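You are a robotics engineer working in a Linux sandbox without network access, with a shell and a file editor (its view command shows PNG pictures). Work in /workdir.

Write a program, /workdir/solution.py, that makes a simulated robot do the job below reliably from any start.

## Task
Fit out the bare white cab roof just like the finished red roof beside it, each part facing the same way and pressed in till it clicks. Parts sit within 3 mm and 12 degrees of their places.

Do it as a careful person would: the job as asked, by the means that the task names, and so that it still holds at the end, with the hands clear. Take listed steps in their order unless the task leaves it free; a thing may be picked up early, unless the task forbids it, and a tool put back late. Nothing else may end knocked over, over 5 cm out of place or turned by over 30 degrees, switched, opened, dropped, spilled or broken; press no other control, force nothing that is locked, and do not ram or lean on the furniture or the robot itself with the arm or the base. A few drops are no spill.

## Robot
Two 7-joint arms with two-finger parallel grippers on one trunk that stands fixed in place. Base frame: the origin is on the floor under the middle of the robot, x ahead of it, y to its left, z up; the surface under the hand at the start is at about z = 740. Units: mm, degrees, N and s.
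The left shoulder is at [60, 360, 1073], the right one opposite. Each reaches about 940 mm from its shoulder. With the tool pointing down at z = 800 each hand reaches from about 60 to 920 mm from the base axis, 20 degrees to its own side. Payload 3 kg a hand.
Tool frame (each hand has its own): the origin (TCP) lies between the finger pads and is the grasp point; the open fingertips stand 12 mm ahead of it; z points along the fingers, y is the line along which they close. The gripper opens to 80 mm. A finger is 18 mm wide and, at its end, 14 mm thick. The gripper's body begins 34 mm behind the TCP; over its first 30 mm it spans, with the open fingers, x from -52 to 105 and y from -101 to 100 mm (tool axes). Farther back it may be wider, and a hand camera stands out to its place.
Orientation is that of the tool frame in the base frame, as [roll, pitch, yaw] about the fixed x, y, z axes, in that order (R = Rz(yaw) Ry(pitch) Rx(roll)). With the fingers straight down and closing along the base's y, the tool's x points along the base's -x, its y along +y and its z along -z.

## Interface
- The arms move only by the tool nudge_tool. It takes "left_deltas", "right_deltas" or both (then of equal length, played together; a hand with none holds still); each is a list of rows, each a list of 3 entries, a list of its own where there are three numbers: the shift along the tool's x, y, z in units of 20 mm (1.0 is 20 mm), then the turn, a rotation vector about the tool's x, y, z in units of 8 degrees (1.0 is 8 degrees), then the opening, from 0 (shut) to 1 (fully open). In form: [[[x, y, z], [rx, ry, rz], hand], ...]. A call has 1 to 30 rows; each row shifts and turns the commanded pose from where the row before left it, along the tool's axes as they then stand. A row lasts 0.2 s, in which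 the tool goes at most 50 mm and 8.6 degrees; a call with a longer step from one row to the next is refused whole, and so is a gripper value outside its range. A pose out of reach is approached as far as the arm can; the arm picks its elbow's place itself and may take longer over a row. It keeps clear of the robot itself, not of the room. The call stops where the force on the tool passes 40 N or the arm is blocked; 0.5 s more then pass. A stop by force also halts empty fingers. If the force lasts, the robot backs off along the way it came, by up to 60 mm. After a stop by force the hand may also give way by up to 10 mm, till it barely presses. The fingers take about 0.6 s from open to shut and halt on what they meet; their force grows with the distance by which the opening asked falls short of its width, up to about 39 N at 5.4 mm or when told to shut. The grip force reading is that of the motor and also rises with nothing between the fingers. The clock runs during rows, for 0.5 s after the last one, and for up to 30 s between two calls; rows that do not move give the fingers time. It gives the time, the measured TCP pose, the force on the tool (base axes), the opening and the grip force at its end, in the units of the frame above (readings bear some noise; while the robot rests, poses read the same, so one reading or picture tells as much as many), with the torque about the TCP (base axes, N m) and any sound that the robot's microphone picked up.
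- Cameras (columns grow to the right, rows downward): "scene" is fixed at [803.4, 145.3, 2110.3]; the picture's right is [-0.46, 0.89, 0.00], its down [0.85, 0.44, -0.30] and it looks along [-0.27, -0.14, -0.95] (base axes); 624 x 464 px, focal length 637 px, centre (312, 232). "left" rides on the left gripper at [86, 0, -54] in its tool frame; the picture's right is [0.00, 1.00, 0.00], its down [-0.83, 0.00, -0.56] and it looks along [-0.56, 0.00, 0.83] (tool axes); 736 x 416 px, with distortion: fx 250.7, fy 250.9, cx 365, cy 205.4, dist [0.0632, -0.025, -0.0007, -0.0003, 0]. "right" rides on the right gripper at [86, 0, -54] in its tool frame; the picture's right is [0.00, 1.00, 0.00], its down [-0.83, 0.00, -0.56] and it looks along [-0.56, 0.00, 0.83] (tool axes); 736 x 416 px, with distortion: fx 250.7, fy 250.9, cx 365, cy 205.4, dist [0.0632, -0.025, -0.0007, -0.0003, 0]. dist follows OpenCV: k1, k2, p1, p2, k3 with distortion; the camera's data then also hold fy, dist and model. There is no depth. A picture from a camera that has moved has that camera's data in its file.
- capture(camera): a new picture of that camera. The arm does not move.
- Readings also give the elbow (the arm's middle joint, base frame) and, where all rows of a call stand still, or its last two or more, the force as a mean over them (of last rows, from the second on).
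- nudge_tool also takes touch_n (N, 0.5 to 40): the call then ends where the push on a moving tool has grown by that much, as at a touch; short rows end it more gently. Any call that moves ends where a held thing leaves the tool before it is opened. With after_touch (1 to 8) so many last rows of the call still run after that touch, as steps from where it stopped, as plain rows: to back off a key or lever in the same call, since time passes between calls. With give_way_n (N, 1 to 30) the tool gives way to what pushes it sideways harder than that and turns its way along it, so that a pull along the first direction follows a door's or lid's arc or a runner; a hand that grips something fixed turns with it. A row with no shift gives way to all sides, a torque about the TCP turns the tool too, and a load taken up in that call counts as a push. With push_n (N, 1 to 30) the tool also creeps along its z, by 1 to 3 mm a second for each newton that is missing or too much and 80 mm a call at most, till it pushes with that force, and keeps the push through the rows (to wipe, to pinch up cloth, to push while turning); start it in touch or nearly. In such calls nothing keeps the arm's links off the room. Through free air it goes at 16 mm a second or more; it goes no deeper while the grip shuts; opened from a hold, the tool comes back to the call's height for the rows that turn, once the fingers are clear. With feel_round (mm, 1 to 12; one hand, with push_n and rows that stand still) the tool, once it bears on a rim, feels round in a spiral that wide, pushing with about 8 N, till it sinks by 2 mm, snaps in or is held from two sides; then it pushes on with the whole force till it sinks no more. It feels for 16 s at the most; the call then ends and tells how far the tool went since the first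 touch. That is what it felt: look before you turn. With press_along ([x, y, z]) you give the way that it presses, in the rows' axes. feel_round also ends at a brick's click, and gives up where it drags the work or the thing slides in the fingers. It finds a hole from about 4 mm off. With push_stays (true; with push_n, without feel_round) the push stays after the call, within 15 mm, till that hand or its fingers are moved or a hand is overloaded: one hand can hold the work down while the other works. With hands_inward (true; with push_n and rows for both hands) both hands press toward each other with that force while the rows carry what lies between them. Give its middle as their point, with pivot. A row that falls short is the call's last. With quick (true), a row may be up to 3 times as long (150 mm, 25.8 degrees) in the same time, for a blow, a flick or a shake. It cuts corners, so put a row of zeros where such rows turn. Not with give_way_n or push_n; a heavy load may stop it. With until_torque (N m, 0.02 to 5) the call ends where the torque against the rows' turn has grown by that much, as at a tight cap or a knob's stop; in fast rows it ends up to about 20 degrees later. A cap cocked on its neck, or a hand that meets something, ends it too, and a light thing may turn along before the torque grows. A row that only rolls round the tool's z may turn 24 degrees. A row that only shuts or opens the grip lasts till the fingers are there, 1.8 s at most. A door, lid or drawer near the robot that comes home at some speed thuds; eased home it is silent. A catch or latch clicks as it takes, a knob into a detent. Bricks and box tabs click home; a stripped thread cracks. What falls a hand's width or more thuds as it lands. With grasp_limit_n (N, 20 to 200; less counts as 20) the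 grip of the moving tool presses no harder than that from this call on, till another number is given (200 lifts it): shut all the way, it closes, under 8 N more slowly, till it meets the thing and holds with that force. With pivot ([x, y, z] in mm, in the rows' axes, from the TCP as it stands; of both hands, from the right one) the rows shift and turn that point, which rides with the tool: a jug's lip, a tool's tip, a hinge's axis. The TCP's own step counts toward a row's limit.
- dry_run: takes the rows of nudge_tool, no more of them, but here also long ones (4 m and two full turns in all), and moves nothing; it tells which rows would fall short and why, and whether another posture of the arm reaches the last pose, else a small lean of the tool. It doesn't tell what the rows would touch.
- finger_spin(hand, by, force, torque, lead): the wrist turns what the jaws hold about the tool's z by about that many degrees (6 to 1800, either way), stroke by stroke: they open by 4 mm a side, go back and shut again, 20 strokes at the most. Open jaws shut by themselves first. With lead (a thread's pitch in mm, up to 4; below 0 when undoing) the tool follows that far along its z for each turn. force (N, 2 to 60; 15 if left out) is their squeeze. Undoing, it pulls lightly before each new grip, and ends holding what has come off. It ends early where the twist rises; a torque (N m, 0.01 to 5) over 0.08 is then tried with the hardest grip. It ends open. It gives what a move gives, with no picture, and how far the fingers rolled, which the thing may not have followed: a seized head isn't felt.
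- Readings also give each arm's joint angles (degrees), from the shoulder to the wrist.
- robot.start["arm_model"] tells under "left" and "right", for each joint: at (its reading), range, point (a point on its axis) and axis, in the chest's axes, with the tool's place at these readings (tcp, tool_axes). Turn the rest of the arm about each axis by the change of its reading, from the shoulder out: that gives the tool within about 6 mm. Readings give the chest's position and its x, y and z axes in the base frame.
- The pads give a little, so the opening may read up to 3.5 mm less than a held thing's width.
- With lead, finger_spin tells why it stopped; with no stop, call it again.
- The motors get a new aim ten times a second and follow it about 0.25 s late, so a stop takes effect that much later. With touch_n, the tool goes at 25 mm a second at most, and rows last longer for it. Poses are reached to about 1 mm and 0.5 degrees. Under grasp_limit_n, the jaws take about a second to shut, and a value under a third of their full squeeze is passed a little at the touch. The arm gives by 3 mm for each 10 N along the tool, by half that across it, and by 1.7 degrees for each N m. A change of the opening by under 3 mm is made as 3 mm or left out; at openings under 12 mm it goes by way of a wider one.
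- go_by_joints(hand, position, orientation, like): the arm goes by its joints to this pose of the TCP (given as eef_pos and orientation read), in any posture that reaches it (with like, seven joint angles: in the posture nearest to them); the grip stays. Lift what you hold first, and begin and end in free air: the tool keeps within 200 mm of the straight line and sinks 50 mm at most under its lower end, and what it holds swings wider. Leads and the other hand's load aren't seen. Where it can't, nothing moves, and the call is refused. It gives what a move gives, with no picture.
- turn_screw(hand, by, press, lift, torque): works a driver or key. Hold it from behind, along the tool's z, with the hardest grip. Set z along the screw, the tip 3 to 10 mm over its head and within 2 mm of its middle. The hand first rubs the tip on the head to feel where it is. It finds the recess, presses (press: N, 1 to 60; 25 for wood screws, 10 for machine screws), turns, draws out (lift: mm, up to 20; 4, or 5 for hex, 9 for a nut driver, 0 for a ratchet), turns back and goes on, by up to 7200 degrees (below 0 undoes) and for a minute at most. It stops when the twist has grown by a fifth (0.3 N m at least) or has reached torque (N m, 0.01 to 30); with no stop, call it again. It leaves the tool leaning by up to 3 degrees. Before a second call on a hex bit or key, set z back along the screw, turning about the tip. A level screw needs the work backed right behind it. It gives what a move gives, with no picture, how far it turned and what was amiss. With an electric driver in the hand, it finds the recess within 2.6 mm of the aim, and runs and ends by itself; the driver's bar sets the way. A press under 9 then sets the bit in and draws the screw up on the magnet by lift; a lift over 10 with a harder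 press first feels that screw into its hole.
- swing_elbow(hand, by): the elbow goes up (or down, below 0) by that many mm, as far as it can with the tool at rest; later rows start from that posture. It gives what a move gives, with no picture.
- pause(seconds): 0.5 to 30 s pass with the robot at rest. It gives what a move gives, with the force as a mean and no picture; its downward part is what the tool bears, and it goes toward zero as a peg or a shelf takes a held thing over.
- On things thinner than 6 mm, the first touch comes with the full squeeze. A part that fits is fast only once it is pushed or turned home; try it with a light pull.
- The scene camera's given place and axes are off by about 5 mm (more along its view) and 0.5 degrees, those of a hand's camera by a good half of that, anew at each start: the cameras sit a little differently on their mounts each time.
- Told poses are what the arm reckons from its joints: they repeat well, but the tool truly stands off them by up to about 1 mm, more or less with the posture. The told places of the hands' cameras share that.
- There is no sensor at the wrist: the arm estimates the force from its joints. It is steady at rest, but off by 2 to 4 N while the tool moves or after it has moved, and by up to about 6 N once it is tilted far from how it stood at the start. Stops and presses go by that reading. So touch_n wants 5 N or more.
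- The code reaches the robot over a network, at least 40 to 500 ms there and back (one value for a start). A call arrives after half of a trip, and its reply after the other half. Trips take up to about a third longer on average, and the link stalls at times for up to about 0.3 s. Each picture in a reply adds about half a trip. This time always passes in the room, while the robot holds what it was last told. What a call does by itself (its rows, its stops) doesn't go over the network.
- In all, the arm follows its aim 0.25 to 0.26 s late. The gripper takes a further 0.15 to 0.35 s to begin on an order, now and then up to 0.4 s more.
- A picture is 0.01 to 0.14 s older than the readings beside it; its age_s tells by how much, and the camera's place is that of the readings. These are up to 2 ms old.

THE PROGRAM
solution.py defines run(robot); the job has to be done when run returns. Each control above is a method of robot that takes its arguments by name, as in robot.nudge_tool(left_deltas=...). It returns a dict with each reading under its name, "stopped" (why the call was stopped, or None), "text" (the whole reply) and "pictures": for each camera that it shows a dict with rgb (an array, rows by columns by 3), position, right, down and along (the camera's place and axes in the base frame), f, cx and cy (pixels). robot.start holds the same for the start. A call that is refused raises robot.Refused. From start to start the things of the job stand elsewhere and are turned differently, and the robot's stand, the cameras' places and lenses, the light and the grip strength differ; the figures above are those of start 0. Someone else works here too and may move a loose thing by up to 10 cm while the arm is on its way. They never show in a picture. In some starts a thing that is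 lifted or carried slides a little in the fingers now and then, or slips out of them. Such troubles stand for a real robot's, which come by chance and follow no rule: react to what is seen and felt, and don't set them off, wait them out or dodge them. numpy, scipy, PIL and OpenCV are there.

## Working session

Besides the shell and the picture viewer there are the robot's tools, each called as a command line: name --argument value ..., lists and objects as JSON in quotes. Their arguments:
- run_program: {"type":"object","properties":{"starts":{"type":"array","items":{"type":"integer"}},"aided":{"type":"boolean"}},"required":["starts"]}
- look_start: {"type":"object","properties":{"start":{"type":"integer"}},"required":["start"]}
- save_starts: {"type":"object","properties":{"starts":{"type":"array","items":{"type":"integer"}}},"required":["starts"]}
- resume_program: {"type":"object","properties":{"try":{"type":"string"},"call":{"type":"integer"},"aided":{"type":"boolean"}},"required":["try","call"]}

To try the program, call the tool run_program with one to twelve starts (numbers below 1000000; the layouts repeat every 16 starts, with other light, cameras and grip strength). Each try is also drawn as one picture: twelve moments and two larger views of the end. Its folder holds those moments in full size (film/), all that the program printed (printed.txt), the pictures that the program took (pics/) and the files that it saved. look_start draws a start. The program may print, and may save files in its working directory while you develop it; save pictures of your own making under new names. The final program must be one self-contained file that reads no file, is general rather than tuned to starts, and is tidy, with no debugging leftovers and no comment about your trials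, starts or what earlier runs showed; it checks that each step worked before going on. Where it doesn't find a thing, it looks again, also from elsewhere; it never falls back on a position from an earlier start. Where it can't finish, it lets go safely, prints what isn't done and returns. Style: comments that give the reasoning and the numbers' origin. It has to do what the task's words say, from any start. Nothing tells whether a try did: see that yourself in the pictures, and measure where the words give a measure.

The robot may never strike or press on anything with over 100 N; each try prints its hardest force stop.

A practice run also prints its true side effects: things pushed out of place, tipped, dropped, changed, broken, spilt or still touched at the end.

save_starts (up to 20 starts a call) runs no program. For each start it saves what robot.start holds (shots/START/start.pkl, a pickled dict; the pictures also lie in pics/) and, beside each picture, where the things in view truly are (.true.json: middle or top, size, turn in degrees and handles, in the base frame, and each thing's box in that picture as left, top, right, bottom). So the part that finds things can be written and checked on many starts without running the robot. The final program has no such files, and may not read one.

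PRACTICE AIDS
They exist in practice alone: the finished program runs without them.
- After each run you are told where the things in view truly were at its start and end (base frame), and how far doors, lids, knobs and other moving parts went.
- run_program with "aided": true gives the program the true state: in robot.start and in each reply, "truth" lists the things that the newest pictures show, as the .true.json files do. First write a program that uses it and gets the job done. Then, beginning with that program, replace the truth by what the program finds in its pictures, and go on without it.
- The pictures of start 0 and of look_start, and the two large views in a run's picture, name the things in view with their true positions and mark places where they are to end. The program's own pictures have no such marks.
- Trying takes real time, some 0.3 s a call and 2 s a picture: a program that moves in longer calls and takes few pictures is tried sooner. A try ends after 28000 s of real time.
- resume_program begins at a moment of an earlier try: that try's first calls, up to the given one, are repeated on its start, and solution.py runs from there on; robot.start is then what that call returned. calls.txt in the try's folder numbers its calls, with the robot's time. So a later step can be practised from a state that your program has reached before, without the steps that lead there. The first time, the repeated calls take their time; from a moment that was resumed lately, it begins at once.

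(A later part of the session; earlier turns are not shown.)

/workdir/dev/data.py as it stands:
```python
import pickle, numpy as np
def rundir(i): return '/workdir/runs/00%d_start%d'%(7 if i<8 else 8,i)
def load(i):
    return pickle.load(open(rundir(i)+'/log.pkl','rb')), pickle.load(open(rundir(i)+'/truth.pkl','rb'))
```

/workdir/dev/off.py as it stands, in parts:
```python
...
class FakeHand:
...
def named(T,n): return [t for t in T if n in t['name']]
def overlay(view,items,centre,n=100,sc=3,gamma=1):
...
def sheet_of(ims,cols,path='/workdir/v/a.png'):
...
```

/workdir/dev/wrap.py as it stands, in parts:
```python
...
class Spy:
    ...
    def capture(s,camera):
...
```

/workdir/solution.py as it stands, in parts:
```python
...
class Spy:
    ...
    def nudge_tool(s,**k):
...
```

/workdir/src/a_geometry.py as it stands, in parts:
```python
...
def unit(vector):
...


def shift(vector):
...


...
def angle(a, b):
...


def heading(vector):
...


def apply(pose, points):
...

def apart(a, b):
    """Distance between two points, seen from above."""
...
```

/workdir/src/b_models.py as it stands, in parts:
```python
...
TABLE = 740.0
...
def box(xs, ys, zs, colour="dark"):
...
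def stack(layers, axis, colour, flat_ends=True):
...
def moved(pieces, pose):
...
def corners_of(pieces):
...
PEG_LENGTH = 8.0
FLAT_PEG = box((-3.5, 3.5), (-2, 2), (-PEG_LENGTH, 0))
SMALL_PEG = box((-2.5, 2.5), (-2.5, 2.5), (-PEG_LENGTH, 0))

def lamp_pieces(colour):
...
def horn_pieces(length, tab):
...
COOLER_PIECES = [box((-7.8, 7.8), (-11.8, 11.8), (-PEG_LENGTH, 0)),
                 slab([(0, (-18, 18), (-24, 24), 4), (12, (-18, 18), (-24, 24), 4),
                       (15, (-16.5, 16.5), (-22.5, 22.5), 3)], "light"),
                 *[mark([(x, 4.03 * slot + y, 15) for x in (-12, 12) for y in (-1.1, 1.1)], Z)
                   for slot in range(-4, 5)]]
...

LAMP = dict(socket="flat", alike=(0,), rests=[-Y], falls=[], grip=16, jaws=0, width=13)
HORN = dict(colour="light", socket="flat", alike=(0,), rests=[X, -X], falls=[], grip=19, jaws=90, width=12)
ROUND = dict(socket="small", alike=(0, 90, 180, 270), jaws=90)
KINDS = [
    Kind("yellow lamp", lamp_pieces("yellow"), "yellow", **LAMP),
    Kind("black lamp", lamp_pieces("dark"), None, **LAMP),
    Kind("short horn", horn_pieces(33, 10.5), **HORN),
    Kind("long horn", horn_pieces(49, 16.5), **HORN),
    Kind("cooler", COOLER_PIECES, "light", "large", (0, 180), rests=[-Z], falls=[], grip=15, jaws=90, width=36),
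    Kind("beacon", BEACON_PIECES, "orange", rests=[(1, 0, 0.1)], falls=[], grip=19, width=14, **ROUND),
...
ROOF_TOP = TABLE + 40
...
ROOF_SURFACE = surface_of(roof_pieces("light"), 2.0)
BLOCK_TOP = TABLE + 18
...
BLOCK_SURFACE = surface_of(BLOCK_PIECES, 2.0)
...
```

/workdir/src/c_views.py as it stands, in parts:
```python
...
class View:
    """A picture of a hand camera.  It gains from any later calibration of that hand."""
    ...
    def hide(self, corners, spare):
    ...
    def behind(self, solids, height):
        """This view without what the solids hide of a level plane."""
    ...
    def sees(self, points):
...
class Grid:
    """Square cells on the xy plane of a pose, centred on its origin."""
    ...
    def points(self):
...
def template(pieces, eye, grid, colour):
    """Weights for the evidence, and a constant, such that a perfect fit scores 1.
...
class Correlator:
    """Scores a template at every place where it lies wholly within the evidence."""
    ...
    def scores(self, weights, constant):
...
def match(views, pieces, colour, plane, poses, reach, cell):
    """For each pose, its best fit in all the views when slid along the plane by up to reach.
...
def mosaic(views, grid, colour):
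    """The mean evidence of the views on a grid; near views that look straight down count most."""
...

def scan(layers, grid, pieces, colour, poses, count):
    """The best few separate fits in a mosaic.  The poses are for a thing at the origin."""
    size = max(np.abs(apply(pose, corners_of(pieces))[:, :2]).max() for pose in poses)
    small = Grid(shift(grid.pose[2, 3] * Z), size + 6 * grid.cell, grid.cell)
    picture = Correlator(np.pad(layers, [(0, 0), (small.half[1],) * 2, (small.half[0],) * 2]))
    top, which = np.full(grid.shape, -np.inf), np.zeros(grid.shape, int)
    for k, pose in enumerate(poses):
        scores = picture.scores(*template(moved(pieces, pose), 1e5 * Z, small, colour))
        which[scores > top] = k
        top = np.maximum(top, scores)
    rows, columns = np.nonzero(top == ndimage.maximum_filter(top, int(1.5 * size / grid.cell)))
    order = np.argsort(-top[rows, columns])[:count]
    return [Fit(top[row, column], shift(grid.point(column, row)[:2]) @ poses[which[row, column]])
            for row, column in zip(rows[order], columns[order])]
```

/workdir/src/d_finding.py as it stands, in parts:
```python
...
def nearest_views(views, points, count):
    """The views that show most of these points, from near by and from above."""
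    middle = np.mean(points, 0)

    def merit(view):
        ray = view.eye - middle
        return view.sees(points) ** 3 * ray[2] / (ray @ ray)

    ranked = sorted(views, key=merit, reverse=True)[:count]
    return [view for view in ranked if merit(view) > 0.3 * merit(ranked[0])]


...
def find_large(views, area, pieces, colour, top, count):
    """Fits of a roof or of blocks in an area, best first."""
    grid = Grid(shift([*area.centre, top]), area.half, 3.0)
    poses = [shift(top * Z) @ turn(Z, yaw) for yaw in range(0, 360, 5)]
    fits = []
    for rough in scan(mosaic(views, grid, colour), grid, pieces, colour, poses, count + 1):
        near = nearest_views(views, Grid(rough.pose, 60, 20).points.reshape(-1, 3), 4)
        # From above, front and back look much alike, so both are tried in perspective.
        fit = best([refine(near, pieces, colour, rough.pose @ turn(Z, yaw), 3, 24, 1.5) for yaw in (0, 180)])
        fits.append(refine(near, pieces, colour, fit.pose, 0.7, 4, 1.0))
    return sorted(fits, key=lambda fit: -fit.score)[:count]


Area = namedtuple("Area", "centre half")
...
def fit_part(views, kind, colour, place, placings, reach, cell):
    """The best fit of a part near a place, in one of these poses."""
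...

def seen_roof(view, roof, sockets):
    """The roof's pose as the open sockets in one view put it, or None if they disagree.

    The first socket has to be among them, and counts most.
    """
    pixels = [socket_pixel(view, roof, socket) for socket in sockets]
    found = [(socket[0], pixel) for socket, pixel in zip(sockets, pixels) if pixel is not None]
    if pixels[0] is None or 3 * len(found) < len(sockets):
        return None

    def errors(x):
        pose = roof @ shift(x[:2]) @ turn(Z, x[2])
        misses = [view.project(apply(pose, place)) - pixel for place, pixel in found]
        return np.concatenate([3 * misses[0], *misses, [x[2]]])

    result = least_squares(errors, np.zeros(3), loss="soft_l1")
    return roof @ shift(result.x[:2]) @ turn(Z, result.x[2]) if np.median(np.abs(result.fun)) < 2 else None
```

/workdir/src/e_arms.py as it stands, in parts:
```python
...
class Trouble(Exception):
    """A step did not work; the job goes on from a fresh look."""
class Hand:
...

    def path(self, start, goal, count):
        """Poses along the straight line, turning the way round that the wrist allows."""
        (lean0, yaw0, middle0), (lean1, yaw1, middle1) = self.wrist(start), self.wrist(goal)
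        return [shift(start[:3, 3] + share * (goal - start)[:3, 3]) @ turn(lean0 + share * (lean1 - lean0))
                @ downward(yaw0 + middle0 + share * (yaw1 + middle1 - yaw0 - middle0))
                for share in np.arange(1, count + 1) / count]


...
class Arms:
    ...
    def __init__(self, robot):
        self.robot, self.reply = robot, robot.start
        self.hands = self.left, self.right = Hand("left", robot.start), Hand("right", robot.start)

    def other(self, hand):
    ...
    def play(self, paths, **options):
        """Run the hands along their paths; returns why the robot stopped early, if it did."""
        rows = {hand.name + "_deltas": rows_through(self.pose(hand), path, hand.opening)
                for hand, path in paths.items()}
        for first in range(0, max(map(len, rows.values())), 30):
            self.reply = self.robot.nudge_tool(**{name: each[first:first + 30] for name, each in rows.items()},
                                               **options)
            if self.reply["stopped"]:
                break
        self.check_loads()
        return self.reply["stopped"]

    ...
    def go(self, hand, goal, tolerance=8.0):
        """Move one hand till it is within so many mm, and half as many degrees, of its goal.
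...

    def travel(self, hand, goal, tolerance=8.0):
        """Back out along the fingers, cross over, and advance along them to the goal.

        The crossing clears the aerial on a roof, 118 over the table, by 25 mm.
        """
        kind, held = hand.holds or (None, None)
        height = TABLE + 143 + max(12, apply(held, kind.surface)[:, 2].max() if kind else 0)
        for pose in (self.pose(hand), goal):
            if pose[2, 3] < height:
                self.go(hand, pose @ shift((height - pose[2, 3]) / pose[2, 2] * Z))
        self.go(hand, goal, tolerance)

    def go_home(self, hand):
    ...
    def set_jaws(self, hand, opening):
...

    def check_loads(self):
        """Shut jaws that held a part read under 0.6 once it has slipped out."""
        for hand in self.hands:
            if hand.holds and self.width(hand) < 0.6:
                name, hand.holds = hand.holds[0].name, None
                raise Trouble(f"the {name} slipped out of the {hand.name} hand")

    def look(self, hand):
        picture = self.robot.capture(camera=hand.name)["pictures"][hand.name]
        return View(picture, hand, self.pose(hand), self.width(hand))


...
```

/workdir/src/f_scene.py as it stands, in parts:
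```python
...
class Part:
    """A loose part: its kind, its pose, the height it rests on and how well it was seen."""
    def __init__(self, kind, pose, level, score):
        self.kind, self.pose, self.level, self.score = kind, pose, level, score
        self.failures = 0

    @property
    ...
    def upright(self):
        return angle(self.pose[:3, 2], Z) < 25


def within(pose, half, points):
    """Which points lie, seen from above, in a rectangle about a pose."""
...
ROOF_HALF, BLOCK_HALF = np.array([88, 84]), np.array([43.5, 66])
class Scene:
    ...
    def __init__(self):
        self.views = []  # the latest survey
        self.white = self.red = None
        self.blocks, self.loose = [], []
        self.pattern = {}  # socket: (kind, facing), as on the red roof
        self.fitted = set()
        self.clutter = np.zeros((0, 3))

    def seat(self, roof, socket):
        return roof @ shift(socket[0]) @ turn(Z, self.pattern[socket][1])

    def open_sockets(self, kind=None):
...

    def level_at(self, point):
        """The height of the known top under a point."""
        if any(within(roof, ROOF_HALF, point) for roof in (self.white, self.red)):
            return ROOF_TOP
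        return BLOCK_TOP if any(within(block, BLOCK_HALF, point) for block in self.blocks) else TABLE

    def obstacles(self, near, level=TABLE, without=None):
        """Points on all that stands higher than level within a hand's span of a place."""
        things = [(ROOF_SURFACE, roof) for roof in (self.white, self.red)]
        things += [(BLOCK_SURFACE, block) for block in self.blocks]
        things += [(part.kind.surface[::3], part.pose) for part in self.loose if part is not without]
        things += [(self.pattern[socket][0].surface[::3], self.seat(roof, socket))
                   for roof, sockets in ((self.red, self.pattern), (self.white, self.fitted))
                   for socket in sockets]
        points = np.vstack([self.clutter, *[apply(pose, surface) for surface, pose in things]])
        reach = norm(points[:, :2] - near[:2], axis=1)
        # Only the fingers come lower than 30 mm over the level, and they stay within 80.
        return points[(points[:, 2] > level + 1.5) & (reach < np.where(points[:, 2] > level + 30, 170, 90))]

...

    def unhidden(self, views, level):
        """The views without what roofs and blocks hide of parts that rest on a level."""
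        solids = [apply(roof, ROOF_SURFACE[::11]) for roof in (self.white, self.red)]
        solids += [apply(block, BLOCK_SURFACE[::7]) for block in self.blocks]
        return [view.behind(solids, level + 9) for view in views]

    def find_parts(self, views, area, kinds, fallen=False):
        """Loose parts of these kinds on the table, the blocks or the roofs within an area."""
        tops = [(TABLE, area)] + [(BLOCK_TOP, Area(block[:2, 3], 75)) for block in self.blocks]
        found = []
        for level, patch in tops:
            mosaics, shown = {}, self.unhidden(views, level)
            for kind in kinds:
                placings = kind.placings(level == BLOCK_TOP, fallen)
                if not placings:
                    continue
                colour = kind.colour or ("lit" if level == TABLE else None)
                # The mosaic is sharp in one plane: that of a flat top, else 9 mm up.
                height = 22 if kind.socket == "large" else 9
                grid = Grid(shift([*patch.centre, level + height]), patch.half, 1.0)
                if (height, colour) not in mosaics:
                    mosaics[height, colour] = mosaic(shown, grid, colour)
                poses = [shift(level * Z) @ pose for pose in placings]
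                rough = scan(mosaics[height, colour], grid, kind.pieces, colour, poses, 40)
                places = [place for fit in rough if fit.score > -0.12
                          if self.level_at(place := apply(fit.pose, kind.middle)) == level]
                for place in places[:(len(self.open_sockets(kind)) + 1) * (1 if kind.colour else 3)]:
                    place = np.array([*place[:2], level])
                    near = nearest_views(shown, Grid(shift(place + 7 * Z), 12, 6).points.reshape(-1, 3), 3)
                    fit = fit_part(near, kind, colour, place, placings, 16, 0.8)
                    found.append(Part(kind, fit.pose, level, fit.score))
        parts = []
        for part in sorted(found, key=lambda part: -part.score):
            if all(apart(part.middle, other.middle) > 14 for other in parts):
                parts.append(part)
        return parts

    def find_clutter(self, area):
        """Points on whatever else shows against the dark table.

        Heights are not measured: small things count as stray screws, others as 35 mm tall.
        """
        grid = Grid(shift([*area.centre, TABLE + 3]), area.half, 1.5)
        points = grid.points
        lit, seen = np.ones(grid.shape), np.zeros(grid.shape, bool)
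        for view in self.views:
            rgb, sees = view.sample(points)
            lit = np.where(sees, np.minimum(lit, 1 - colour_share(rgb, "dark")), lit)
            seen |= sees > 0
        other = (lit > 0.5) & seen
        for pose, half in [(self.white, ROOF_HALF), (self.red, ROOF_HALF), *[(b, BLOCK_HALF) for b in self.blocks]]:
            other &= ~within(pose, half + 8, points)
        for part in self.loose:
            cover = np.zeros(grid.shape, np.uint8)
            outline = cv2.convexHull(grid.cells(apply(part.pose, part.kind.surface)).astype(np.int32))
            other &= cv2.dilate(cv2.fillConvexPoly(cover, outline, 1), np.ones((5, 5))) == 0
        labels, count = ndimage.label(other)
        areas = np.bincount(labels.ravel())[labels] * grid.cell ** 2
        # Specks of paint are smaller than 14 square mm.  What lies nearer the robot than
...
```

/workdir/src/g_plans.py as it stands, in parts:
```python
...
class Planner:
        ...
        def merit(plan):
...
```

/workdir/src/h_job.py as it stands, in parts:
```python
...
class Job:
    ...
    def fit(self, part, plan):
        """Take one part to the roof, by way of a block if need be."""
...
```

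View /workdir/runs/011_start3/film/09_573s.png

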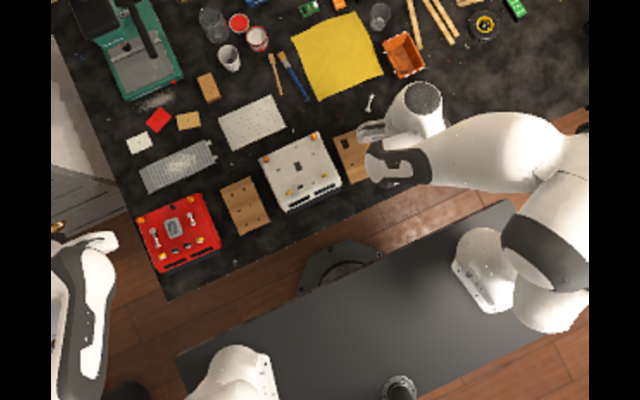

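```bash
cd /workdir; cat > dev/e20.py <<'EOF'
import numpy as np
def run(robot):
    s=robot.start
    def p(tag,r): print(tag,np.round(r['right_eef_pos'],1),np.round(r['right_orientation'],1),'F',np.round(r['right_ft_force'],1),'M',np.round(r['right_moment'],2),np.round(r['right_joint angles']),(r.get('stopped') or '')[:150])
    p('start',s)
    o=s['right_gripper_width']/80
    for k in range(3):
        r=robot.nudge_tool(right_deltas=[[[0,0,0.2],[0,0,0],o]]*3,touch_n=7); p('creep',r)
    r=robot.nudge_tool(right_deltas=[[[0,0,-0.2],[0,0,0],o]]*3); p('up',r)
    r=robot.nudge_tool(right_deltas=[[[0,0,0.2],[0,0,0],o]]*3,touch_n=7); p('creep',r)
    r=robot.nudge_tool(right_deltas=[[[0,0,0.2],[0,0,0],o]]*3,touch_n=7); p('creep',r)
    print(r['text'][:1500])
EOF
cp dev/e20.py solution.py
```

```text
(no output)
```

resume_program --try "011_start3" --call 279

```text
start 3: the program ran to its end; ended at 581 s after 6 calls; force stops 0; side effects: cr aerial is still touched; picture: runs/012_start3/film.png
truly, at the start (base frame, mm): bare cab roof middle [458.0, -13.0, 760.0], turned -89.0 degrees; spot lamp middle [301.0, 30.0, 746.0], turned 52.0 degrees; spot lamp middle [315.0, 251.0, 746.0], turned 94.0 degrees; spot lamp middle [344.0, -91.0, 746.0], turned 171.0 degrees; spot lamp middle [355.0, 103.0, 746.0], turned 128.0 degrees; long air horn middle [560.0, -259.0, 747.0], turned 68.0 degrees; short air horn middle [461.0, -265.0, 747.0], turned -168.0 degrees; beacon middle [550.0, 172.0, 748.0], turned -47.0 degrees; beacon middle [310.0, 106.0, 748.0], turned 174.0 degrees; roof cooler middle [363.0, -276.0, 751.0], turned -154.0 degrees; aerial middle [479.0, -201.0, 793.0], turned -94.0 degrees; loading ramp middle [620.0, 277.0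, 746.0], turned -90.0 degrees; finished cab roof middle [444.0, 343.0, 799.0], turned -92.0 degrees; yellow duster middle [722.0, -244.0, 740.0], its own corners [[623.0, -140.0, 741.0], [617.0, -338.0, 741.0], [816.0, -344.0, 742.0], [822.0, -147.0, 741.0]], 100% lying open; stray screw middle [564.0, 143.0, 742.0], turned -111.0 degrees; model skip middle [630.0, -395.0, 763.0], turned 0.0 degrees
truly, at the end (base frame, mm): bare cab roof middle [456.0, -13.0, 760.0], turned -89.0 degrees; spot lamp middle [422.0, -64.0, 787.0], turned -89.0 degrees; spot lamp middle [315.0, 251.0, 746.0], turned 94.0 degrees; spot lamp middle [421.0, 4.0, 787.0], turned -90.0 degrees; spot lamp middle [421.0, 38.0, 787.0], turned -89.0 degrees; long air horn middle [560.0, -259.0, 747.0], turned 68.0 degrees; short air horn middle [461.0, -265.0, 747.0], turned -168.0 degrees; beacon middle [526.0, 56.0, 787.0], turned 165.0 degrees; beacon middle [528.0, -80.0, 787.0], turned -164.0 degrees; roof cooler middle [363.0, -276.0, 751.0], turned -154.0 degrees; aerial middle [479.0, -201.0, 793.0], turned -94.0 degrees; horn block middle [441.0, -169.0, 749.0], turned -94.0 degrees; model skip middle [630.0, -395.0, 763.0], turned 0.0 degrees; stray screw middle [582.0, -457.0, 742.0], turned -106.0 degrees; stray screw middle [580.0, -45.0, 742.0], turned -35.0 degrees; finished cab roof middle [444.0, 343.0, 799.0], turned -92.0 degrees
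start [ 442.9 -269.1  800.9] [179.5   0.3 164.4] F [ 0.9  1.2 13.2] M [ 0.94 -0.36  0.  ] [ 45.  14. -26. 155.  28.  13.   9.] 
creep [ 443.8 -269.3  800.3] [178.9   0.7 164.3] F [ 0.4 -0.9 -0.9] M [-0.03  0.15 -0.05] [ 44.  14. -24. 155.  29.  12.   7.] stopped in row 2 (right hand): the force on the tool changed by as much as was asked; the commanded pose now lies on the row's line, as far along as t
creep [ 444.  -268.2  800.1] [178.8   0.9 164.4] F [ 1.9  0.1 -2.2] M [-0.11  0.28  0.03] [ 44.  14. -24. 155.  29.  12.   7.] stopped in row 3 (right hand): the force on the tool changed by as much as was asked; the commanded pose now lies on the row's line, as far along as t
creep [ 444.3 -269.5  800. ] [178.6   0.7 164.5] F [ 0.7 -0.7  1.6] M [ 0.    0.11 -0.04] [ 43.  14. -23. 155.  30.  12.   7.] stopped in row 2 (right hand): the force on the tool changed by as much as was asked; the commanded pose now lies on the row's line, as far along as t
up [ 443.8 -268.8  811.8] [179.2   0.6 164.6] F [ 0.5 -0.3 -2.5] M [-0.07  0.11 -0.08] [ 47.  11. -28. 156.  23.  14.  12.] 
creep [ 443.7 -268.6  800.4] [179.    0.7 164.6] F [0.9 0.3 0.3] M [0.05 0.09 0.01] [ 44.  14. -24. 156.  28.  12.   8.] 
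creep [ 444.4 -268.7  799.7] [178.6   0.9 164.5] F [1.  0.4 1.2] M [0.01 0.1  0.06] [ 42.  14. -23. 155.  30.  12.   7.] stopped in row 3 (right hand): the force on the tool changed by as much as was asked; the commanded pose now lies on the row's line, as far along as t
t: 581.2
left_eef_pos: [450.2, 469.8, 1000.3]
left_orientation: [-179.9, -0.1, 180.0]
left_ft_force: [1.9, 0.4, -0.2]
left_moment: [-0.03, 0.26, 0.0]
left_gripper_width: 22.0
left_grasp_force: 0.2
left_joint angles: [-6.9, -19.3, -9.0, 150.3, -3.8, 48.9, -12.8]
left_elbow: [31.1, 370.1, 1398.1]
right_eef_pos: [444.4, -268.7, 799.7]
right_orientation: [178.6, 0.9, 164.5]
right_ft_force: [1.0, 0.4, 1.2]
right_moment: [0.01, 0.1, 0.06]
right_gripper_width: 16.1
right_grasp_force: 0.2
right_joint angles: [42.5, 13.7, -22.9, 155.4, 29.7, 12.0, 6.6]
right_elbow: [191.0, -283.1, 1362.0]
right joints allow a turn about the tool's z of: [140.0, -290.0]
chest position: [-0.1, -0.2, 1072.9]
chest axes: [[1.0, 0.0, 0.0001], [0.0, 1.0, 0.0002], [-0.0001, -0.0002, 1.0]]
stopped in row 3 (right hand): the force on the tool changed by as much as was asked; the commanded pose now lies on the row's line, as far along as the tool got
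```

```bash
cd /workdir; grep stock runs/011_start3/notes.txt | head -3; sed -n 1,60p dev/off.py
```

```text
   83 stock [('yellow lamp', [301.0, 29.0, 746.0], (0.51)), ('yellow lamp', [355.0, 103.0, 746.0], (0.47)), ('black lamp', [343.0, -92.0, 746.0], (0.35)), ('black lamp', [316.0, 251.0, 746.0], (0.29)), ('short horn', [461.0, -265.0, 747.0], (0.4)), ('long horn', [561.0, -259.0, 747.0], (0.38)), ('cooler', [363.0, -276.0, 752.0], (0.61)), ('beacon', [310.0, 105.0, 748.0], (0.54)), ('beacon', [551.0, 172.0, 748.0], (0.54)), ('aerial', [479.0, -201.0, 793.0], (0.41))]
  235 stock [('yellow lamp', [301.0, 29.0, 746.0], (0.5)), ('yellow lamp', [337.0, 161.0, 746.0], (0.43)), ('black lamp', [316.0, 251.0, 746.0], (0.24)), ('short horn', [461.0, -265.0, 747.0], (0.37)), ('long horn', [561.0, -259.0, 747.0], (0.37)), ('cooler', [363.0, -276.0, 752.0], (0.52)), ('beacon', [551.0, 172.0, 748.0], (0.54)), ('beacon', [310.0, 105.0, 748.0], (0.51)), ('aerial', [681.0, -116.0, 744.0], (0.42))]
  602 stock [('black lamp', [316.0, 251.0, 746.0], (0.27)), ('short horn', [461.0, -265.0, 747.0], (0.38)), ('long horn', [561.0, -259.0, 747.0], (0.37)), ('cooler', [363.0, -276.0, 752.0], (0.59)), ('aerial', [683.0, -115.0, 744.0], (0.45))]
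import glob,sys,pickle,time
for f in sorted(glob.glob('/workdir/src/*.py')): exec(compile(open(f).read(),f,'exec'))
exec(open('/workdir/dev/data.py').read())
np.set_printoptions(precision=2, suppress=True, linewidth=200)
class FakeHand:
    def __init__(s,name): s.name=name; s.mount=CAMERA_MOUNT.copy()
def mkviews(l,hands=None):
    hands=hands or {h:FakeHand(h) for h in('left','right')}; out=[]
    for tag,h,pic,rd,_ in l:
        if h=='scene': continue
        v=View(pic,hands[h],read_pose(rd,h),rd[h+'_gripper_width']); v.tag=tag; out.append(v)
    return hands,out
def tpose(t,z): return shift([*t['centre'][:2],z])@turn(Z,t['yaw'])
def named(T,n): return [t for t in T if n in t['name']]
def overlay(view,items,centre,n=100,sc=3,gamma=1):
    o=np.round(view.project(np.array(centre,float))-n/2).astype(int)
    im=cv2.warpAffine(view.rgb,np.float32([[1,0,-o[0]],[0,1,-o[1]]]),(n,n))
    im=cv2.resize((255*(im/255.)**gamma).astype(np.uint8),None,fx=sc,fy=sc,interpolation=cv2.INTER_CUBIC)
    for pieces,pose in items:
        for pc in moved(pieces,pose):
            uv=(view.project(pc.corners)-o+.5)*sc-.5
            cv2.polylines(im,[(cv2.convexHull(uv.astype(np.float32))*16).astype(np.int32)],True,(0,255,0),1,cv2.LINE_AA,4)
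    return im
def sheet_of(ims,cols,path='/workdir/v/a.png'):
    ims=list(ims)
    H=max(i.shape[0] for i in ims);W=max(i.shape[1] for i in ims)
    o=np.zeros((H*((len(ims)+cols-1)//cols),W*cols,3),np.uint8)
    for k,i in enumerate(ims): o[k//cols*H:k//cols*H+i.shape[0],k%cols*W:k%cols*W+i.shape[1]]=i
    cv2.imwrite(path,o[...,::-1])
def calibrated(i):
    l,T=load(i); hands,V=mkviews(l); c=pickle.load(open('/workdir/dev/cal.pkl','rb'))[i]
    hands['left'].mount,hands['right'].mount=c[:2]
    return T,V,c[2][0]

KN={k.name:k for k in KINDS}
def scene_of(i):
    T,V,roof=calibrated(i); S=Scene(); S.views=[v for v in V if v.tag=='survey']; S.white=roof
    d=pickle.load(open('/workdir/dev/scene%d.pkl'%i,'rb'))
    S.red,S.blocks=d['red'],d['blocks']; S.pattern={s:(KN[k],f) for s,(k,f) in d['pattern'].items()}
    S.loose=[Part(KN[k],*r) for k,*r in d['loose']]; S.clutter=d['clutter']
    return T,V,S
def save_scene(i,S):
    pickle.dump(dict(white=S.white,red=S.red,blocks=S.blocks,clutter=S.clutter,pattern={s:(k.name,f) for s,(k,f) in S.pattern.items()},loose=[(p.kind.name,p.pose,p.level,p.score) for p in S.loose]),open('/workdir/dev/scene%d.pkl'%i,'wb'))
def tname(k): return {'ye':'spot lamp','bl':'spot lamp','sh':'short','lo':'long','co':'cooler','be':'beacon','ae':'aerial'}[k.name[:2]]
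```

```bash
cd /workdir; cut -c1-240 runs/011_start9/notes.txt | grep -v "in hand far\|in hand at\|joints\|roof moved\|in hand after\|heard: snap\|out of reach" | head -66 | tail -36; grep -h "TROUBLE\|## .*stopped\|## .*heard: [^s]" runs/010*/notes.txt runs/011*/notes.txt | cut -c1-160 | grep -v "no longer\|met something" | head -40
```

```text
  438    in hand hover [0.3 0.2 1.1] tilt 0 yaw -91.0 w 12.0
  448 press short horn [0.8 0.2 1.5] [ 0.3 -0.4 -0.1] True : it sank and bears again, or i w 12.1
  472 inspect beacon 2 0.54 [743. 209. 748.] [ 0.3 -0.3  0. ] err [-0.2  1.   0.2]
  472 plan Moving left 3.7
  489 pick beacon left short 0.0 width 29.5/31.3 room 3.7
  522 inspect beacon 2 0.63 [635. -81. 766.] [1.5 1.6 0. ] err [-0.4 -0.2  0.2]
  522 plan Fitting right 4.0
  534 pick beacon right short 0.0 width 3.9/5.0 room 4.0
  550 hand over short 0.0 width 12.6/14.0
  568    in hand hover [-0.4  0.5  0.2] tilt 1 yaw 13.0 w 12.6
  572 press beacon [-0.   0.6  6.8] [ 0.4  1.4 -0.2] True  it sank and bears again, or is w 12.6
  588 inspect yellow lamp 2 0.5 [558. 220. 746.] [ 0.8 -0.1  0. ] err [-0.4  0.6 -0.5]
  588 plan Moving left 3.4
  602 pick yellow lamp left short 0.0 width 28.2/30.2 room 3.4
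  628 inspect yellow lamp 2 0.61 [635. -81. 764.] [0.2 0.8 0. ] err [-0.1 -0.4 -0.5]
  628 plan Fitting right 4.0
  638 pick yellow lamp right short 0.0 width 6.0/7.0 room 4.0
  655 hand over short 0.0 width 12.3/13.0
  671    in hand hover [ 0.6 -0.1 -0.4] tilt 1 yaw -92.0 w 12.3
  675 press yellow lamp [0.1 0.  5.5] [ 0.5  0.7 -1.1] True  it sank and bears again, or is w 12.2
  692 inspect black lamp 2 0.37 [729. 272. 746.] [-0.5  0.5  0. ] err [ 0.2  1.4 -0.5]
  692 plan Moving left 3.6
  714 pick black lamp left short 0.0 width 27.8/30.2 room 3.6
  739 inspect black lamp 2 0.55 [635. -81. 764.] [1.2 0.5 0. ] err [-0.1 -0.1 -0.5]
  739 plan Fitting right 4.0
  750 pick black lamp right short 0.0 width 6.1/7.0 room 4.0
  765 hand over short 0.0 width 12.3/13.0
  780    in hand hover [-1.   0.9  0.4] tilt 2 yaw -92.0 w 12.2
  786 press black lamp [0.2 0.2 6.8] [ 0.5  1.5 -0.2] True  it sank and bears again, or is w 12.2
  806 inspect long horn 2 0.42 [ 685. -171.  747.] [0.  0.2 0. ] err [-0.5  0.2  0. ]
  806 plan Moving right 3.8
  822 pick long horn right short 0.0 width 13.3/15.4 room 3.8
  839 inspect long horn 2 0.5 [635. -81. 765.] [0.7 0.  0. ] err [-0.6  0.3  0. ]
  839 plan Fitting right 4.0
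  852 pick long horn right short 0.0 width 3.0/4.0 room 4.0
  866 hand over short 0.0 width 12.0/12.0
  112 TROUBLE the left hand fell short of its goal
  147 TROUBLE the right hand fell short of its goal
  376 TROUBLE the left hand fell short of its goal
      ## 681 stopped in row 4 (left hand): the held thing left the tool; the commanded pose is now the measured one
  681 TROUBLE a move was stopped: stopped in row 4 (left hand): the held thing left the tool; the commanded pose is now the measured one
 1116 TROUBLE the long horn did not click in
  838 TROUBLE the long horn did not click in
 1089 TROUBLE the long horn did not click in
  208 TROUBLE the fingers did not close on the yellow lamp as they should
      ## 886 heard: thud
      ## 886 stopped in row 3 (left hand): the held thing left the tool; the commanded pose is now the measured one
  886 TROUBLE the long horn slipped out of the left hand
  951 TROUBLE the fingers did not close on the long horn as they should
 1018 TROUBLE the fingers did not close on the long horn as they should
 1089 TROUBLE the fingers did not close on the long horn as they should
 1158 TROUBLE the fingers did not close on the long horn as they should
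 1239 TROUBLE the right hand fell short of its goal
```

```bash
cd /workdir
cat > dev/logs.py <<'EOF'
exec(open('/workdir/dev/off.py').read())
def load_log(name):
    L=pickle.load(open('/workdir/runs/%s/log.pkl'%name,'rb')); out=[]; note=''
    hands={h:FakeHand(h) for h in('left','right')}
    for e in L:
        if e[0]=='pic':
            _,cam,pic,tool,width,mount,truth,t=e; pic=dict(pic); pic['rgb']=cv2.imdecode(pic['rgb'],1)
            hands[cam].mount=mount
            v=View(pic,hands[cam],tool,width); v.truth=truth or []; v.t=t; v.note=note; v.cam=cam; out.append(v)
        elif e[0]=='note': note=e[1]
    return out,L
EOF
cat > dev/p20.py <<'EOF'
exec(open('/workdir/dev/logs.py').read())
ims=[]
for name in ['011_start0','011_start12','011_start9','011_start3']:
    V,L=load_log(name); c=[]
    for v in V:
        for t in named(v.truth,'cooler'):
            d=norm(v.eye-t['centre'])
            if v.sees(np.array([t['centre']]))>0.5: c.append((d,v,t))
    c.sort(key=lambda x:x[0])
    for d,v,t in c[:4]:
        n=int(80*250/d); im=overlay(v,[],t['centre'],n,300/n)
        a=heading(v.eye-t['centre'])-t['yaw']
        cv2.putText(im,'%s d%.0f from %.0f'%(name[4:],d,(a+180)%360-180),(3,14),0,.45,(0,255,0)); ims.append(im[:298,:298])
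sheet_of(ims,4)
EOF
python dev/p20.py
```

```text
(no output)
```

View /workdir/v/a.png

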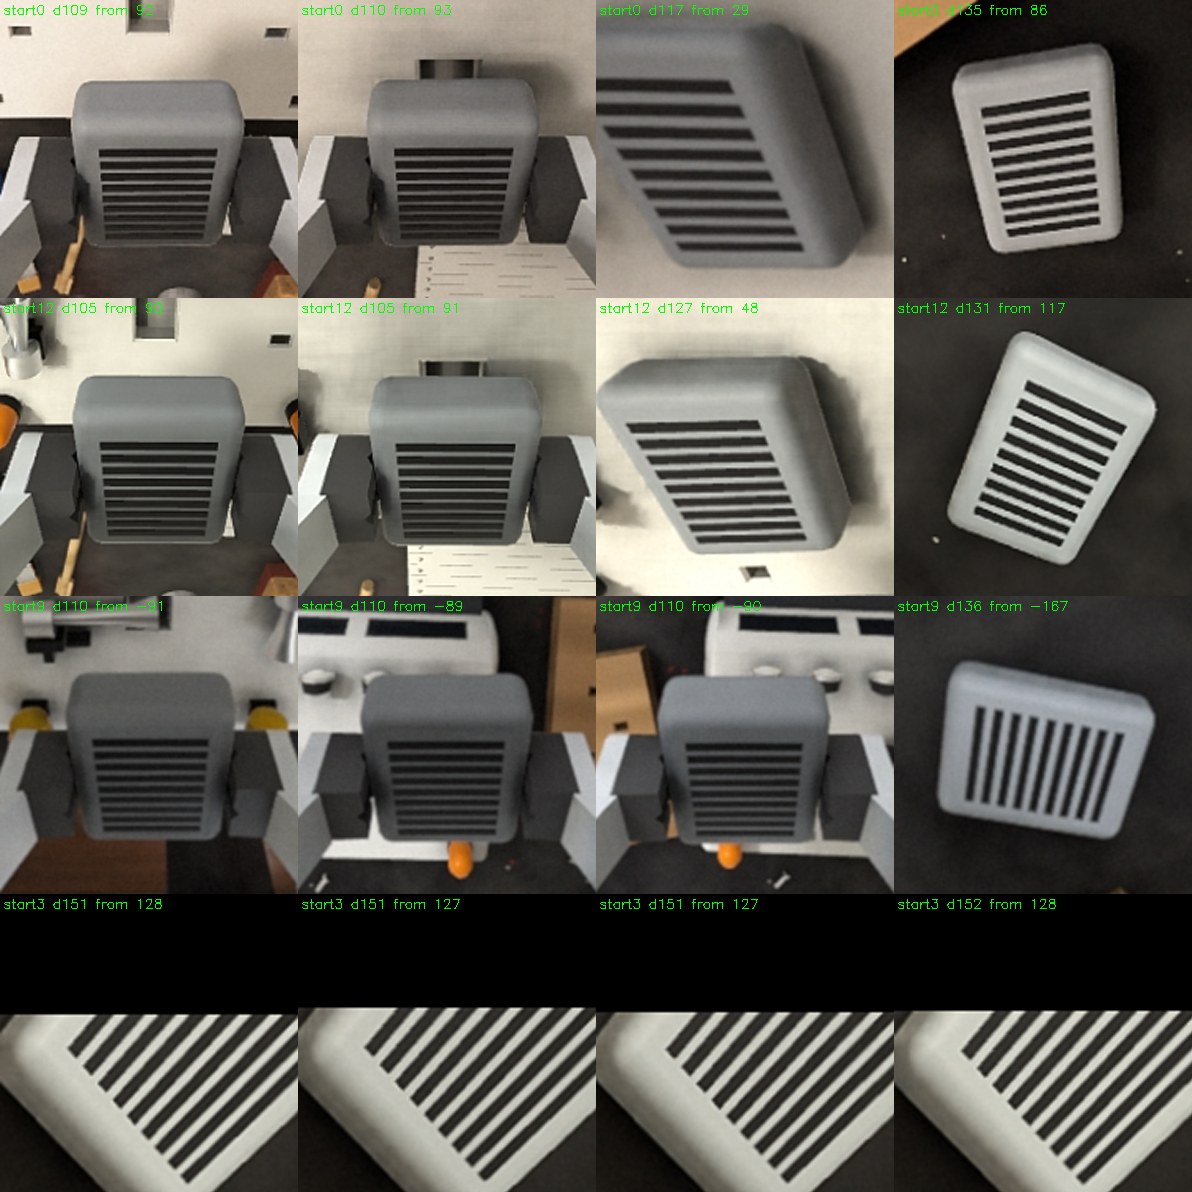

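```bash
cd /workdir; cat > dev/p21.py <<'EOF'
exec(open('/workdir/dev/off.py').read())
from scipy.optimize import minimize
def fine(k):
    # resample round pieces finely by spinning: use dense lathe
    return corners_of(k.pieces)
_l=lathe
def lathe(axis, centre, rings, colour, flat_ends=True):
    angles = np.linspace(0, 2 * np.pi, 180, endpoint=False)[:, None]
    circle = np.cos(angles) * X + np.sin(angles) * np.cross(axis, X)
    return stack([np.array(centre) + place * axis + radius * circle for place, radius in rings], axis, colour, flat_ends)
P={'lamp':lamp_pieces('dark'),'short':horn_pieces(33,10.5),'long':horn_pieces(49,16.5),'cooler':COOLER_PIECES[:2]}
rng=np.random.default_rng(0)
for n,pcs in P.items():
    vs=[];cs=[]
    for p in pcs:
        h=ConvexHull(p.corners); o=p.corners.mean(0); t=p.corners[h.simplices]-o; v=abs(np.linalg.det(t))/6
        vs.append(v.sum()); cs.append(o+(t.sum(1)/4*v[:,None]).sum(0)/v.sum())
    com=np.average(cs,0,vs); C=corners_of(pcs); C=C[ConvexHull(C).vertices]-com
    res=[]
    for _ in range(400):
        d=unit(rng.normal(size=3)); s=.1
        while s>1e-3:
            t=d+s*rng.normal(size=(60,3)); t/=norm(t,axis=1)[:,None]; e=(C@t.T).max(0)
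            if e.min()<(C@d).max()-1e-6: d=t[e.argmin()]
            else: s*=.6
        for r in res:
            if angle(r[0],d)<6: r[1]+=1;break
        else: res.append([d,1,(C@d).max()])
    print(n,'com',com.round(1))
    for d,c,e in sorted(res,key=lambda r:-r[1]): print('   ',d.round(2),c/4,'%% h %.1f'%e)
EOF
python dev/p21.py
```

```text
lamp com [-0.  -0.7 10.3]
    [-0.    0.97 -0.23] 34.5 % h 7.0
    [-0. -1. -0.] 32.75 % h 5.8
    [-0.98  0.15 -0.15] 18.0 % h 8.1
    [ 0.98  0.15 -0.15] 14.75 % h 8.1
short com [ 0.  -5.9  8.1]
    [0.99 0.03 0.15] 41.75 % h 6.9
    [-0.99  0.03  0.15] 35.75 % h 6.9
    [0.   1.   0.08] 13.25 % h 12.7
    [-0.   -0.48 -0.88] 6.25 % h 12.3
    [1.   0.   0.02] 1.25 % h 7.0
    [ 0. -1. -0.] 1.0 % h 20.1
    [-1.    0.    0.01] 0.5 % h 7.0
    [0.22 0.03 0.97] 0.25 % h 10.2
long com [  0.  -13.2   8.6]
    [0.99 0.02 0.15] 44.5 % h 6.9
    [-0.99  0.02  0.15] 42.25 % h 6.9
    [ 0.   -0.31 -0.95] 7.75 % h 12.3
    [0.   1.   0.08] 3.25 % h 19.8
    [-0.55  0.02  0.83] 0.5 % h 9.2
    [-0.    0.85 -0.53] 0.5 % h 21.7
    [-0.25  0.02  0.97] 0.5 % h 9.7
    [-1.    0.01  0.04] 0.25 % h 7.0
    [0.05 0.02 1.  ] 0.25 % h 9.8
    [-0.37  0.02  0.93] 0.25 % h 9.5
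cooler com [-0.  -0.   6.2]
    [ 0. -0.  1.] 38.75 % h 8.8
    [-0.  0. -1.] 24.5 % h 14.2
    [-1.  0.  0.] 9.5 % h 18.0
    [ 1. -0. -0.] 8.25 % h 18.0
    [ 0.62 -0.   -0.79] 8.0 % h 16.0
    [-0.62 -0.   -0.79] 4.25 % h 16.0
    [ 0. -1.  0.] 3.75 % h 24.0
    [-0.  1.  0.] 3.0 % h 24.0
```

```bash
cd /workdir; cp -r src dev/src_011; python - <<'EOF'
import re
def sub(f,a,b,n=1):
    s=open(f).read(); assert a in s,(f,a); open(f,'w').write(s.replace(a,b) if n==0 else s.replace(a,b,n))
m='src/b_models.py'
sub(m,'SMALL_PEG = box((-2.5, 2.5), (-2.5, 2.5), (-PEG_LENGTH, 0))','ROUND_PEG = lathe(Z, (0, 0, 0), [(-PEG_LENGTH, 2.5), (0, 2.5)], "dark")')
sub(m,'SMALL_PEG','ROUND_PEG',0)
sub(m,'''LAMP = dict(socket="flat", alike=(0,), rests=[-Y], falls=[], grip=16, jaws=0, width=13)
HORN = dict(colour="light", socket="flat", alike=(0,), rests=[X, -X], falls=[], grip=19, jaws=90, width=12)
ROUND = dict(socket="small", alike=(0, 90, 180, 270), jaws=90)
''','''# The rests after a fall are the stable faces of each model's convex hull.
LAMP = dict(socket="flat", alike=(0,), rests=[-Y], falls=[(0, 1, -0.2), (1, 0.15, -0.15), (-1, 0.15, -0.15)],
            grip=16, jaws=0, width=13)
HORN = dict(colour="light", socket="flat", alike=(0,), rests=[X, -X], grip=19, jaws=90, width=12)
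ROUND = dict(socket="small", alike=range(0, 360, 45), jaws=90)
''')
sub(m,'horn_pieces(33, 10.5), **HORN)','horn_pieces(33, 10.5), falls=[(0, -0.48, -0.88), Y], **HORN)')
sub(m,'horn_pieces(49, 16.5), **HORN)','horn_pieces(49, 16.5), falls=[(0, -0.31, -0.95)], **HORN)')
sub(m,'rests=[-Z], falls=[], grip=15','rests=[-Z], falls=[X, Z, (0.62, 0, -0.79)],\n         grip=15')

c='src/c_views.py'
sub(c,'''def scan(layers, grid, pieces, colour, poses, count):
    """The best few separate fits in a mosaic.  The poses are for a thing at the origin."""''','''def scan(mosaics, grid, pieces, colour, poses, count):
    """The best few separate fits in a mosaic.  The poses are for a thing at the origin.

    What also fits in a second, earlier mosaic is not new, and is marked down by as much.
    """''')
sub(c,'''    picture = Correlator(np.pad(layers, [(0, 0), (small.half[1],) * 2, (small.half[0],) * 2]))
''','''    pictures = [Correlator(np.pad(layers, [(0, 0), (small.half[1],) * 2, (small.half[0],) * 2]))
                for layers in mosaics]
''')
sub(c,'''        scores = picture.scores(*template(moved(pieces, pose), 1e5 * Z, small, colour))
''','''        weights = template(moved(pieces, pose), 1e5 * Z, small, colour)
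        scores, *earlier = [picture.scores(*weights) for picture in pictures]
        scores -= sum(np.maximum(cv2.dilate(each, np.ones((3, 3))), 0) for each in earlier)
''')
d='src/d_finding.py'
sub(d,'scan(mosaic(views, grid, colour), grid','scan([mosaic(views, grid, colour)], grid')
sub(d,'if merit(view) > 0.3 * merit(ranked[0])]','if merit(view) >= 0.3 * merit(ranked[0])]')
sub(d,'\n\n\n\n\ndef seen_roof','\n\n\ndef seen_roof')

e='src/e_arms.py'
sub(e,'''    def path(self, start''','''    def drawn_in(self, pose):
        """A pose, moved toward the shoulder as far as the arm's length demands."""
        outward = (apply(pose, -200 * Z) - self.shoulder) * (1, 1, 0)
        return shift(-unit(outward) * max(norm(outward) - 765, 0)) @ pose

    def path(self, start''')
sub(e,'''        self.robot, self.reply = robot, robot.start
''','''        self.robot, self.reply, self.clicked = robot, robot.start, False
''')
sub(e,'''            if self.reply["stopped"]:
                break
''','''            self.clicked |= bool(re.search("heard:.*snap", self.reply["text"]))
            if self.reply["stopped"]:
                break
''')
sub(e,'''        """Back out along the fingers, cross over, and advance along them to the goal.

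        The crossing clears the aerial on a roof, 118 over the table, by 25 mm.
        """
        kind, held = hand.holds or (None, None)
        height = TABLE + 143 + max(12, apply(held, kind.surface)[:, 2].max() if kind else 0)
        for pose in (self.pose(hand), goal):
            if pose[2, 3] < height:
                self.go(hand, pose @ shift((height - pose[2, 3]) / pose[2, 2] * Z))
        self.go(hand, goal, tolerance)
''','''        """Back out along the fingers, cross over, and advance along them to the goal."""
        self.withdraw(hand)
        self.go(hand, hand.above(goal))
        self.go(hand, goal, tolerance)
''')
sub(e,'''    def travel(self''','''    def withdraw(self, hand):
        self.go(hand, hand.above(self.pose(hand)))

    def travel(self''')
sub(e,'''    def path(self, start''','''    def above(self, pose):
        """A pose, drawn back along the fingers to a height where the hand can cross the table.

        There it and its load clear the aerial on a roof, 118 over the table, by 25 mm.
        """
        hanging = apply(self.holds[1], self.holds[0].surface)[:, 2].max() if self.holds else 0
        missing = TABLE + 143 + max(hanging, 12) - pose[2, 3]
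        return self.drawn_in(pose @ shift(missing / pose[2, 2] * Z), 778) if missing > 0 else pose

    def path(self, start''')
sub(e,'def drawn_in(self, pose):','def drawn_in(self, pose, reach=765):')
sub(e,'max(norm(outward) - 765, 0)','max(norm(outward) - reach, 0)')
sub(e,'''    def check_loads(self):
        """Shut jaws that held a part read under 0.6 once it has slipped out."""
        for hand in self.hands:
            if hand.holds and self.width(hand) < 0.6:
                name, hand.holds = hand.holds[0].name, None
                raise Trouble(f"the {name} slipped out of the {hand.name} hand")

    def look(self, hand):
        picture = self.robot.capture(camera=hand.name)["pictures"][hand.name]
        return View(picture, hand, self.pose(hand), self.width(hand))
''','''    def release(self, hand, opening):
        hand.holds = None
        self.set_jaws(hand, opening)
        self.withdraw(hand)

    def check_loads(self):
        """Shut jaws that held a part read under 0.6 once it has slipped out."""
        for hand in self.hands:
            told = f"({hand.name} hand): the held thing left" in (self.reply["stopped"] or "")
            if hand.holds and (told or self.width(hand) < 0.6):
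                name, hand.holds = hand.holds[0].name, None
                raise Trouble(f"the {name} slipped out of the {hand.name} hand")

    def look(self, hand):
        """A picture, with what the hand holds masked."""
        picture = self.robot.capture(camera=hand.name)["pictures"][hand.name]
        view = View(picture, hand, self.pose(hand), self.width(hand))
        for piece in moved(hand.holds[0].pieces, view.tool @ hand.holds[1]) if hand.holds else []:
            view.hide(piece.corners, 5)
        return view

    def look_from(self, hand, pose):
        self.travel(hand, hand.drawn_in(pose))
        return self.look(hand)
''')

f='src/f_scene.py'
sub(f,'''        self.failures = 0
''','')
sub(f,'angle(self.pose[:3, 2], Z) < 25','angle(self.pose[:3, 2], Z) < 45')
sub(f,'''        self.views = []  # the latest survey
''','''        self.views, self.first_views = [], []  # the latest survey and the first
''')
sub(f,'''        self.clutter = np.zeros((0, 3))
''','''        self.clutter = np.zeros((0, 3))
        self.strays = set()  # kinds of which one may have fallen
        self.misses = []  # (kind, place) of each close look or grasp that came to nothing
        self.bad_grasps = []
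''')
sub(f,'''    def level_at(''','''    def seated(self):
        """(kind, pose) of the parts on both roofs."""
        return [(self.pattern[socket][0], self.seat(roof, socket))
                for roof, sockets in ((self.red, self.pattern), (self.white, self.fitted)) for socket in sockets]

    def misses_of(self, part):
        return sum(kind is part.kind and apart(place, part.middle) < 15 for kind, place in self.misses)

    def colour_of(self, kind, place):
        """What sets a part off from the top that it rests on."""
        if within(self.white, ROOF_HALF, place) and kind.colour == "light":
            return None
        return kind.colour or ("lit" if self.level_at(place) == TABLE else None)

    def level_at(''')
sub(f,'''        things += [(self.pattern[socket][0].surface[::3], self.seat(roof, socket))
                   for roof, sockets in ((self.red, self.pattern), (self.white, self.fitted))
                   for socket in sockets]
''','''        things += [(kind.surface[::3], pose) for kind, pose in self.seated()]
''')
s=open(f).read()
a=s.index('    def unhidden('); b=s.index('    def find_clutter')
s=s[:a]+'''    def unhidden(self, views, level):
        """The views without what roofs, their parts and blocks hide of things that rest on a level."""
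        solids = [apply(roof, ROOF_SURFACE[::11]) for roof in (self.white, self.red)]
        solids += [apply(block, BLOCK_SURFACE[::7]) for block in self.blocks]
        solids += [piece.corners for kind, pose in self.seated() for piece in moved(kind.pieces[1:], pose)]
        return [view.behind(solids, level + 9) for view in views]

    def find_parts(self, area, kinds, fallen):
        """Loose parts of these kinds on the blocks and on the table within an area.

        Fallen parts may also lie on a roof, and in so many ways that other things would
        pass for them.  So these count only as far as they are new since the first survey.
        """
        tops = [(TABLE, area)] + [(BLOCK_TOP, Area(block[:2, 3], 75)) for block in self.blocks]
        tops += [(ROOF_TOP, Area(roof[:2, 3], 110)) for roof in (self.white, self.red) if fallen]
        found = []
        for level, patch in tops:
            surveys = [self.unhidden(views, level) for views in [self.views, self.first_views][:1 + fallen]]
            mosaics = {}
            for kind in kinds:
                placings = kind.placings(level == BLOCK_TOP, fallen)
                if not placings:
                    continue
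                colour = self.colour_of(kind, level, patch.centre)
                # The mosaic is sharp in one plane: that of a flat top, else 9 mm up.
                height = 22 if kind.socket == "large" else 9
                grid = Grid(shift([*patch.centre, level + height]), patch.half, 1.0)
                if (height, colour) not in mosaics:
                    mosaics[height, colour] = [mosaic(views, grid, colour) for views in surveys]
                poses = [shift(level * Z) @ pose for pose in placings]
                rough = scan(mosaics[height, colour], grid, kind.pieces, colour, poses, 40)
                places = [np.array([*place[:2], level]) for fit in rough if fit.score > -0.12
                          if self.level_at(place := apply(fit.pose, kind.middle)) == level]
                for place in places[:(len(self.open_sockets(kind)) + 1) * (1 if kind.colour else 3)]:
                    patch_points = Grid(shift(place + 7 * Z), 12, 6).points.reshape(-1, 3)
                    near, *earlier = [nearest_views(views, patch_points, 3) for views in surveys]
                    score, pose = fit_part(near, kind, colour, place, placings, 16, 0.8)
                    for views in earlier:
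                        score -= max(match(views, kind.pieces, colour, shift(place + 8 * Z), [pose], 2, 0.8)[0].score, 0)
                    found.append(Part(kind, pose, level, score))
        return found

    def list_parts(self, area):
        """Take the likeliest candidates for the parts that are still to be fitted."""
        kinds = [kind for kind in KINDS if self.open_sockets(kind)]
        found = self.find_parts(area, kinds, False)
        if strays := [kind for kind in kinds if kind in self.strays]:
            found += self.find_parts(area, strays, True)
        for part in found:
            part.score -= 0.12 * self.misses_of(part)
        self.loose = []
        for part in sorted(found, key=lambda part: -part.score):
            wanted = len(self.open_sockets(part.kind)) - sum(other.kind is part.kind for other in self.loose)
            if wanted and part.score > 0 and all(apart(part.middle, other.middle) > 14 for other in self.loose):
                self.loose.append(part)

'''+s[b:]
s=s.replace('''    def colour_of(self, kind, place):
        """What sets a part off from the top that it rests on."""
        if within(self.white, ROOF_HALF, place) and kind.colour == "light":
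            return None
        return kind.colour or ("lit" if self.level_at(place) == TABLE else None)
''','''    def colour_of(self, kind, level, place):
        """What sets a part off from the top that it rests on."""
        if level == ROOF_TOP and kind.colour == "light" and within(self.white, ROOF_HALF, [*place[:2], 0]):
            return None
        return kind.colour or ("lit" if level == TABLE else None)
''')
open(f,'w').write(s)
EOF
grep -n "def opened" -B2 -A12 src/g_plans.py | head -30
```

```text
22-
23-
24:def opened(tool, width, points):
25-    """The grasp with the widest jaws that have ample room, else with the narrowest safe ones."""
26-    for spare in (12, 9, 6):
27-        # Openings under 12 are reached by way of a wider one.
28-        opening = max(width + spare, 13)
29-        room = clearance(tool, opening, points)
30-        if room >= AMPLE:
31-            break
32-    return Grasp(tool, opening, width, min(room, AMPLE))
33-
34-
35-def head_grasps(part, points):
36-    """Each (hold, grasp) from above on an upright part."""
```

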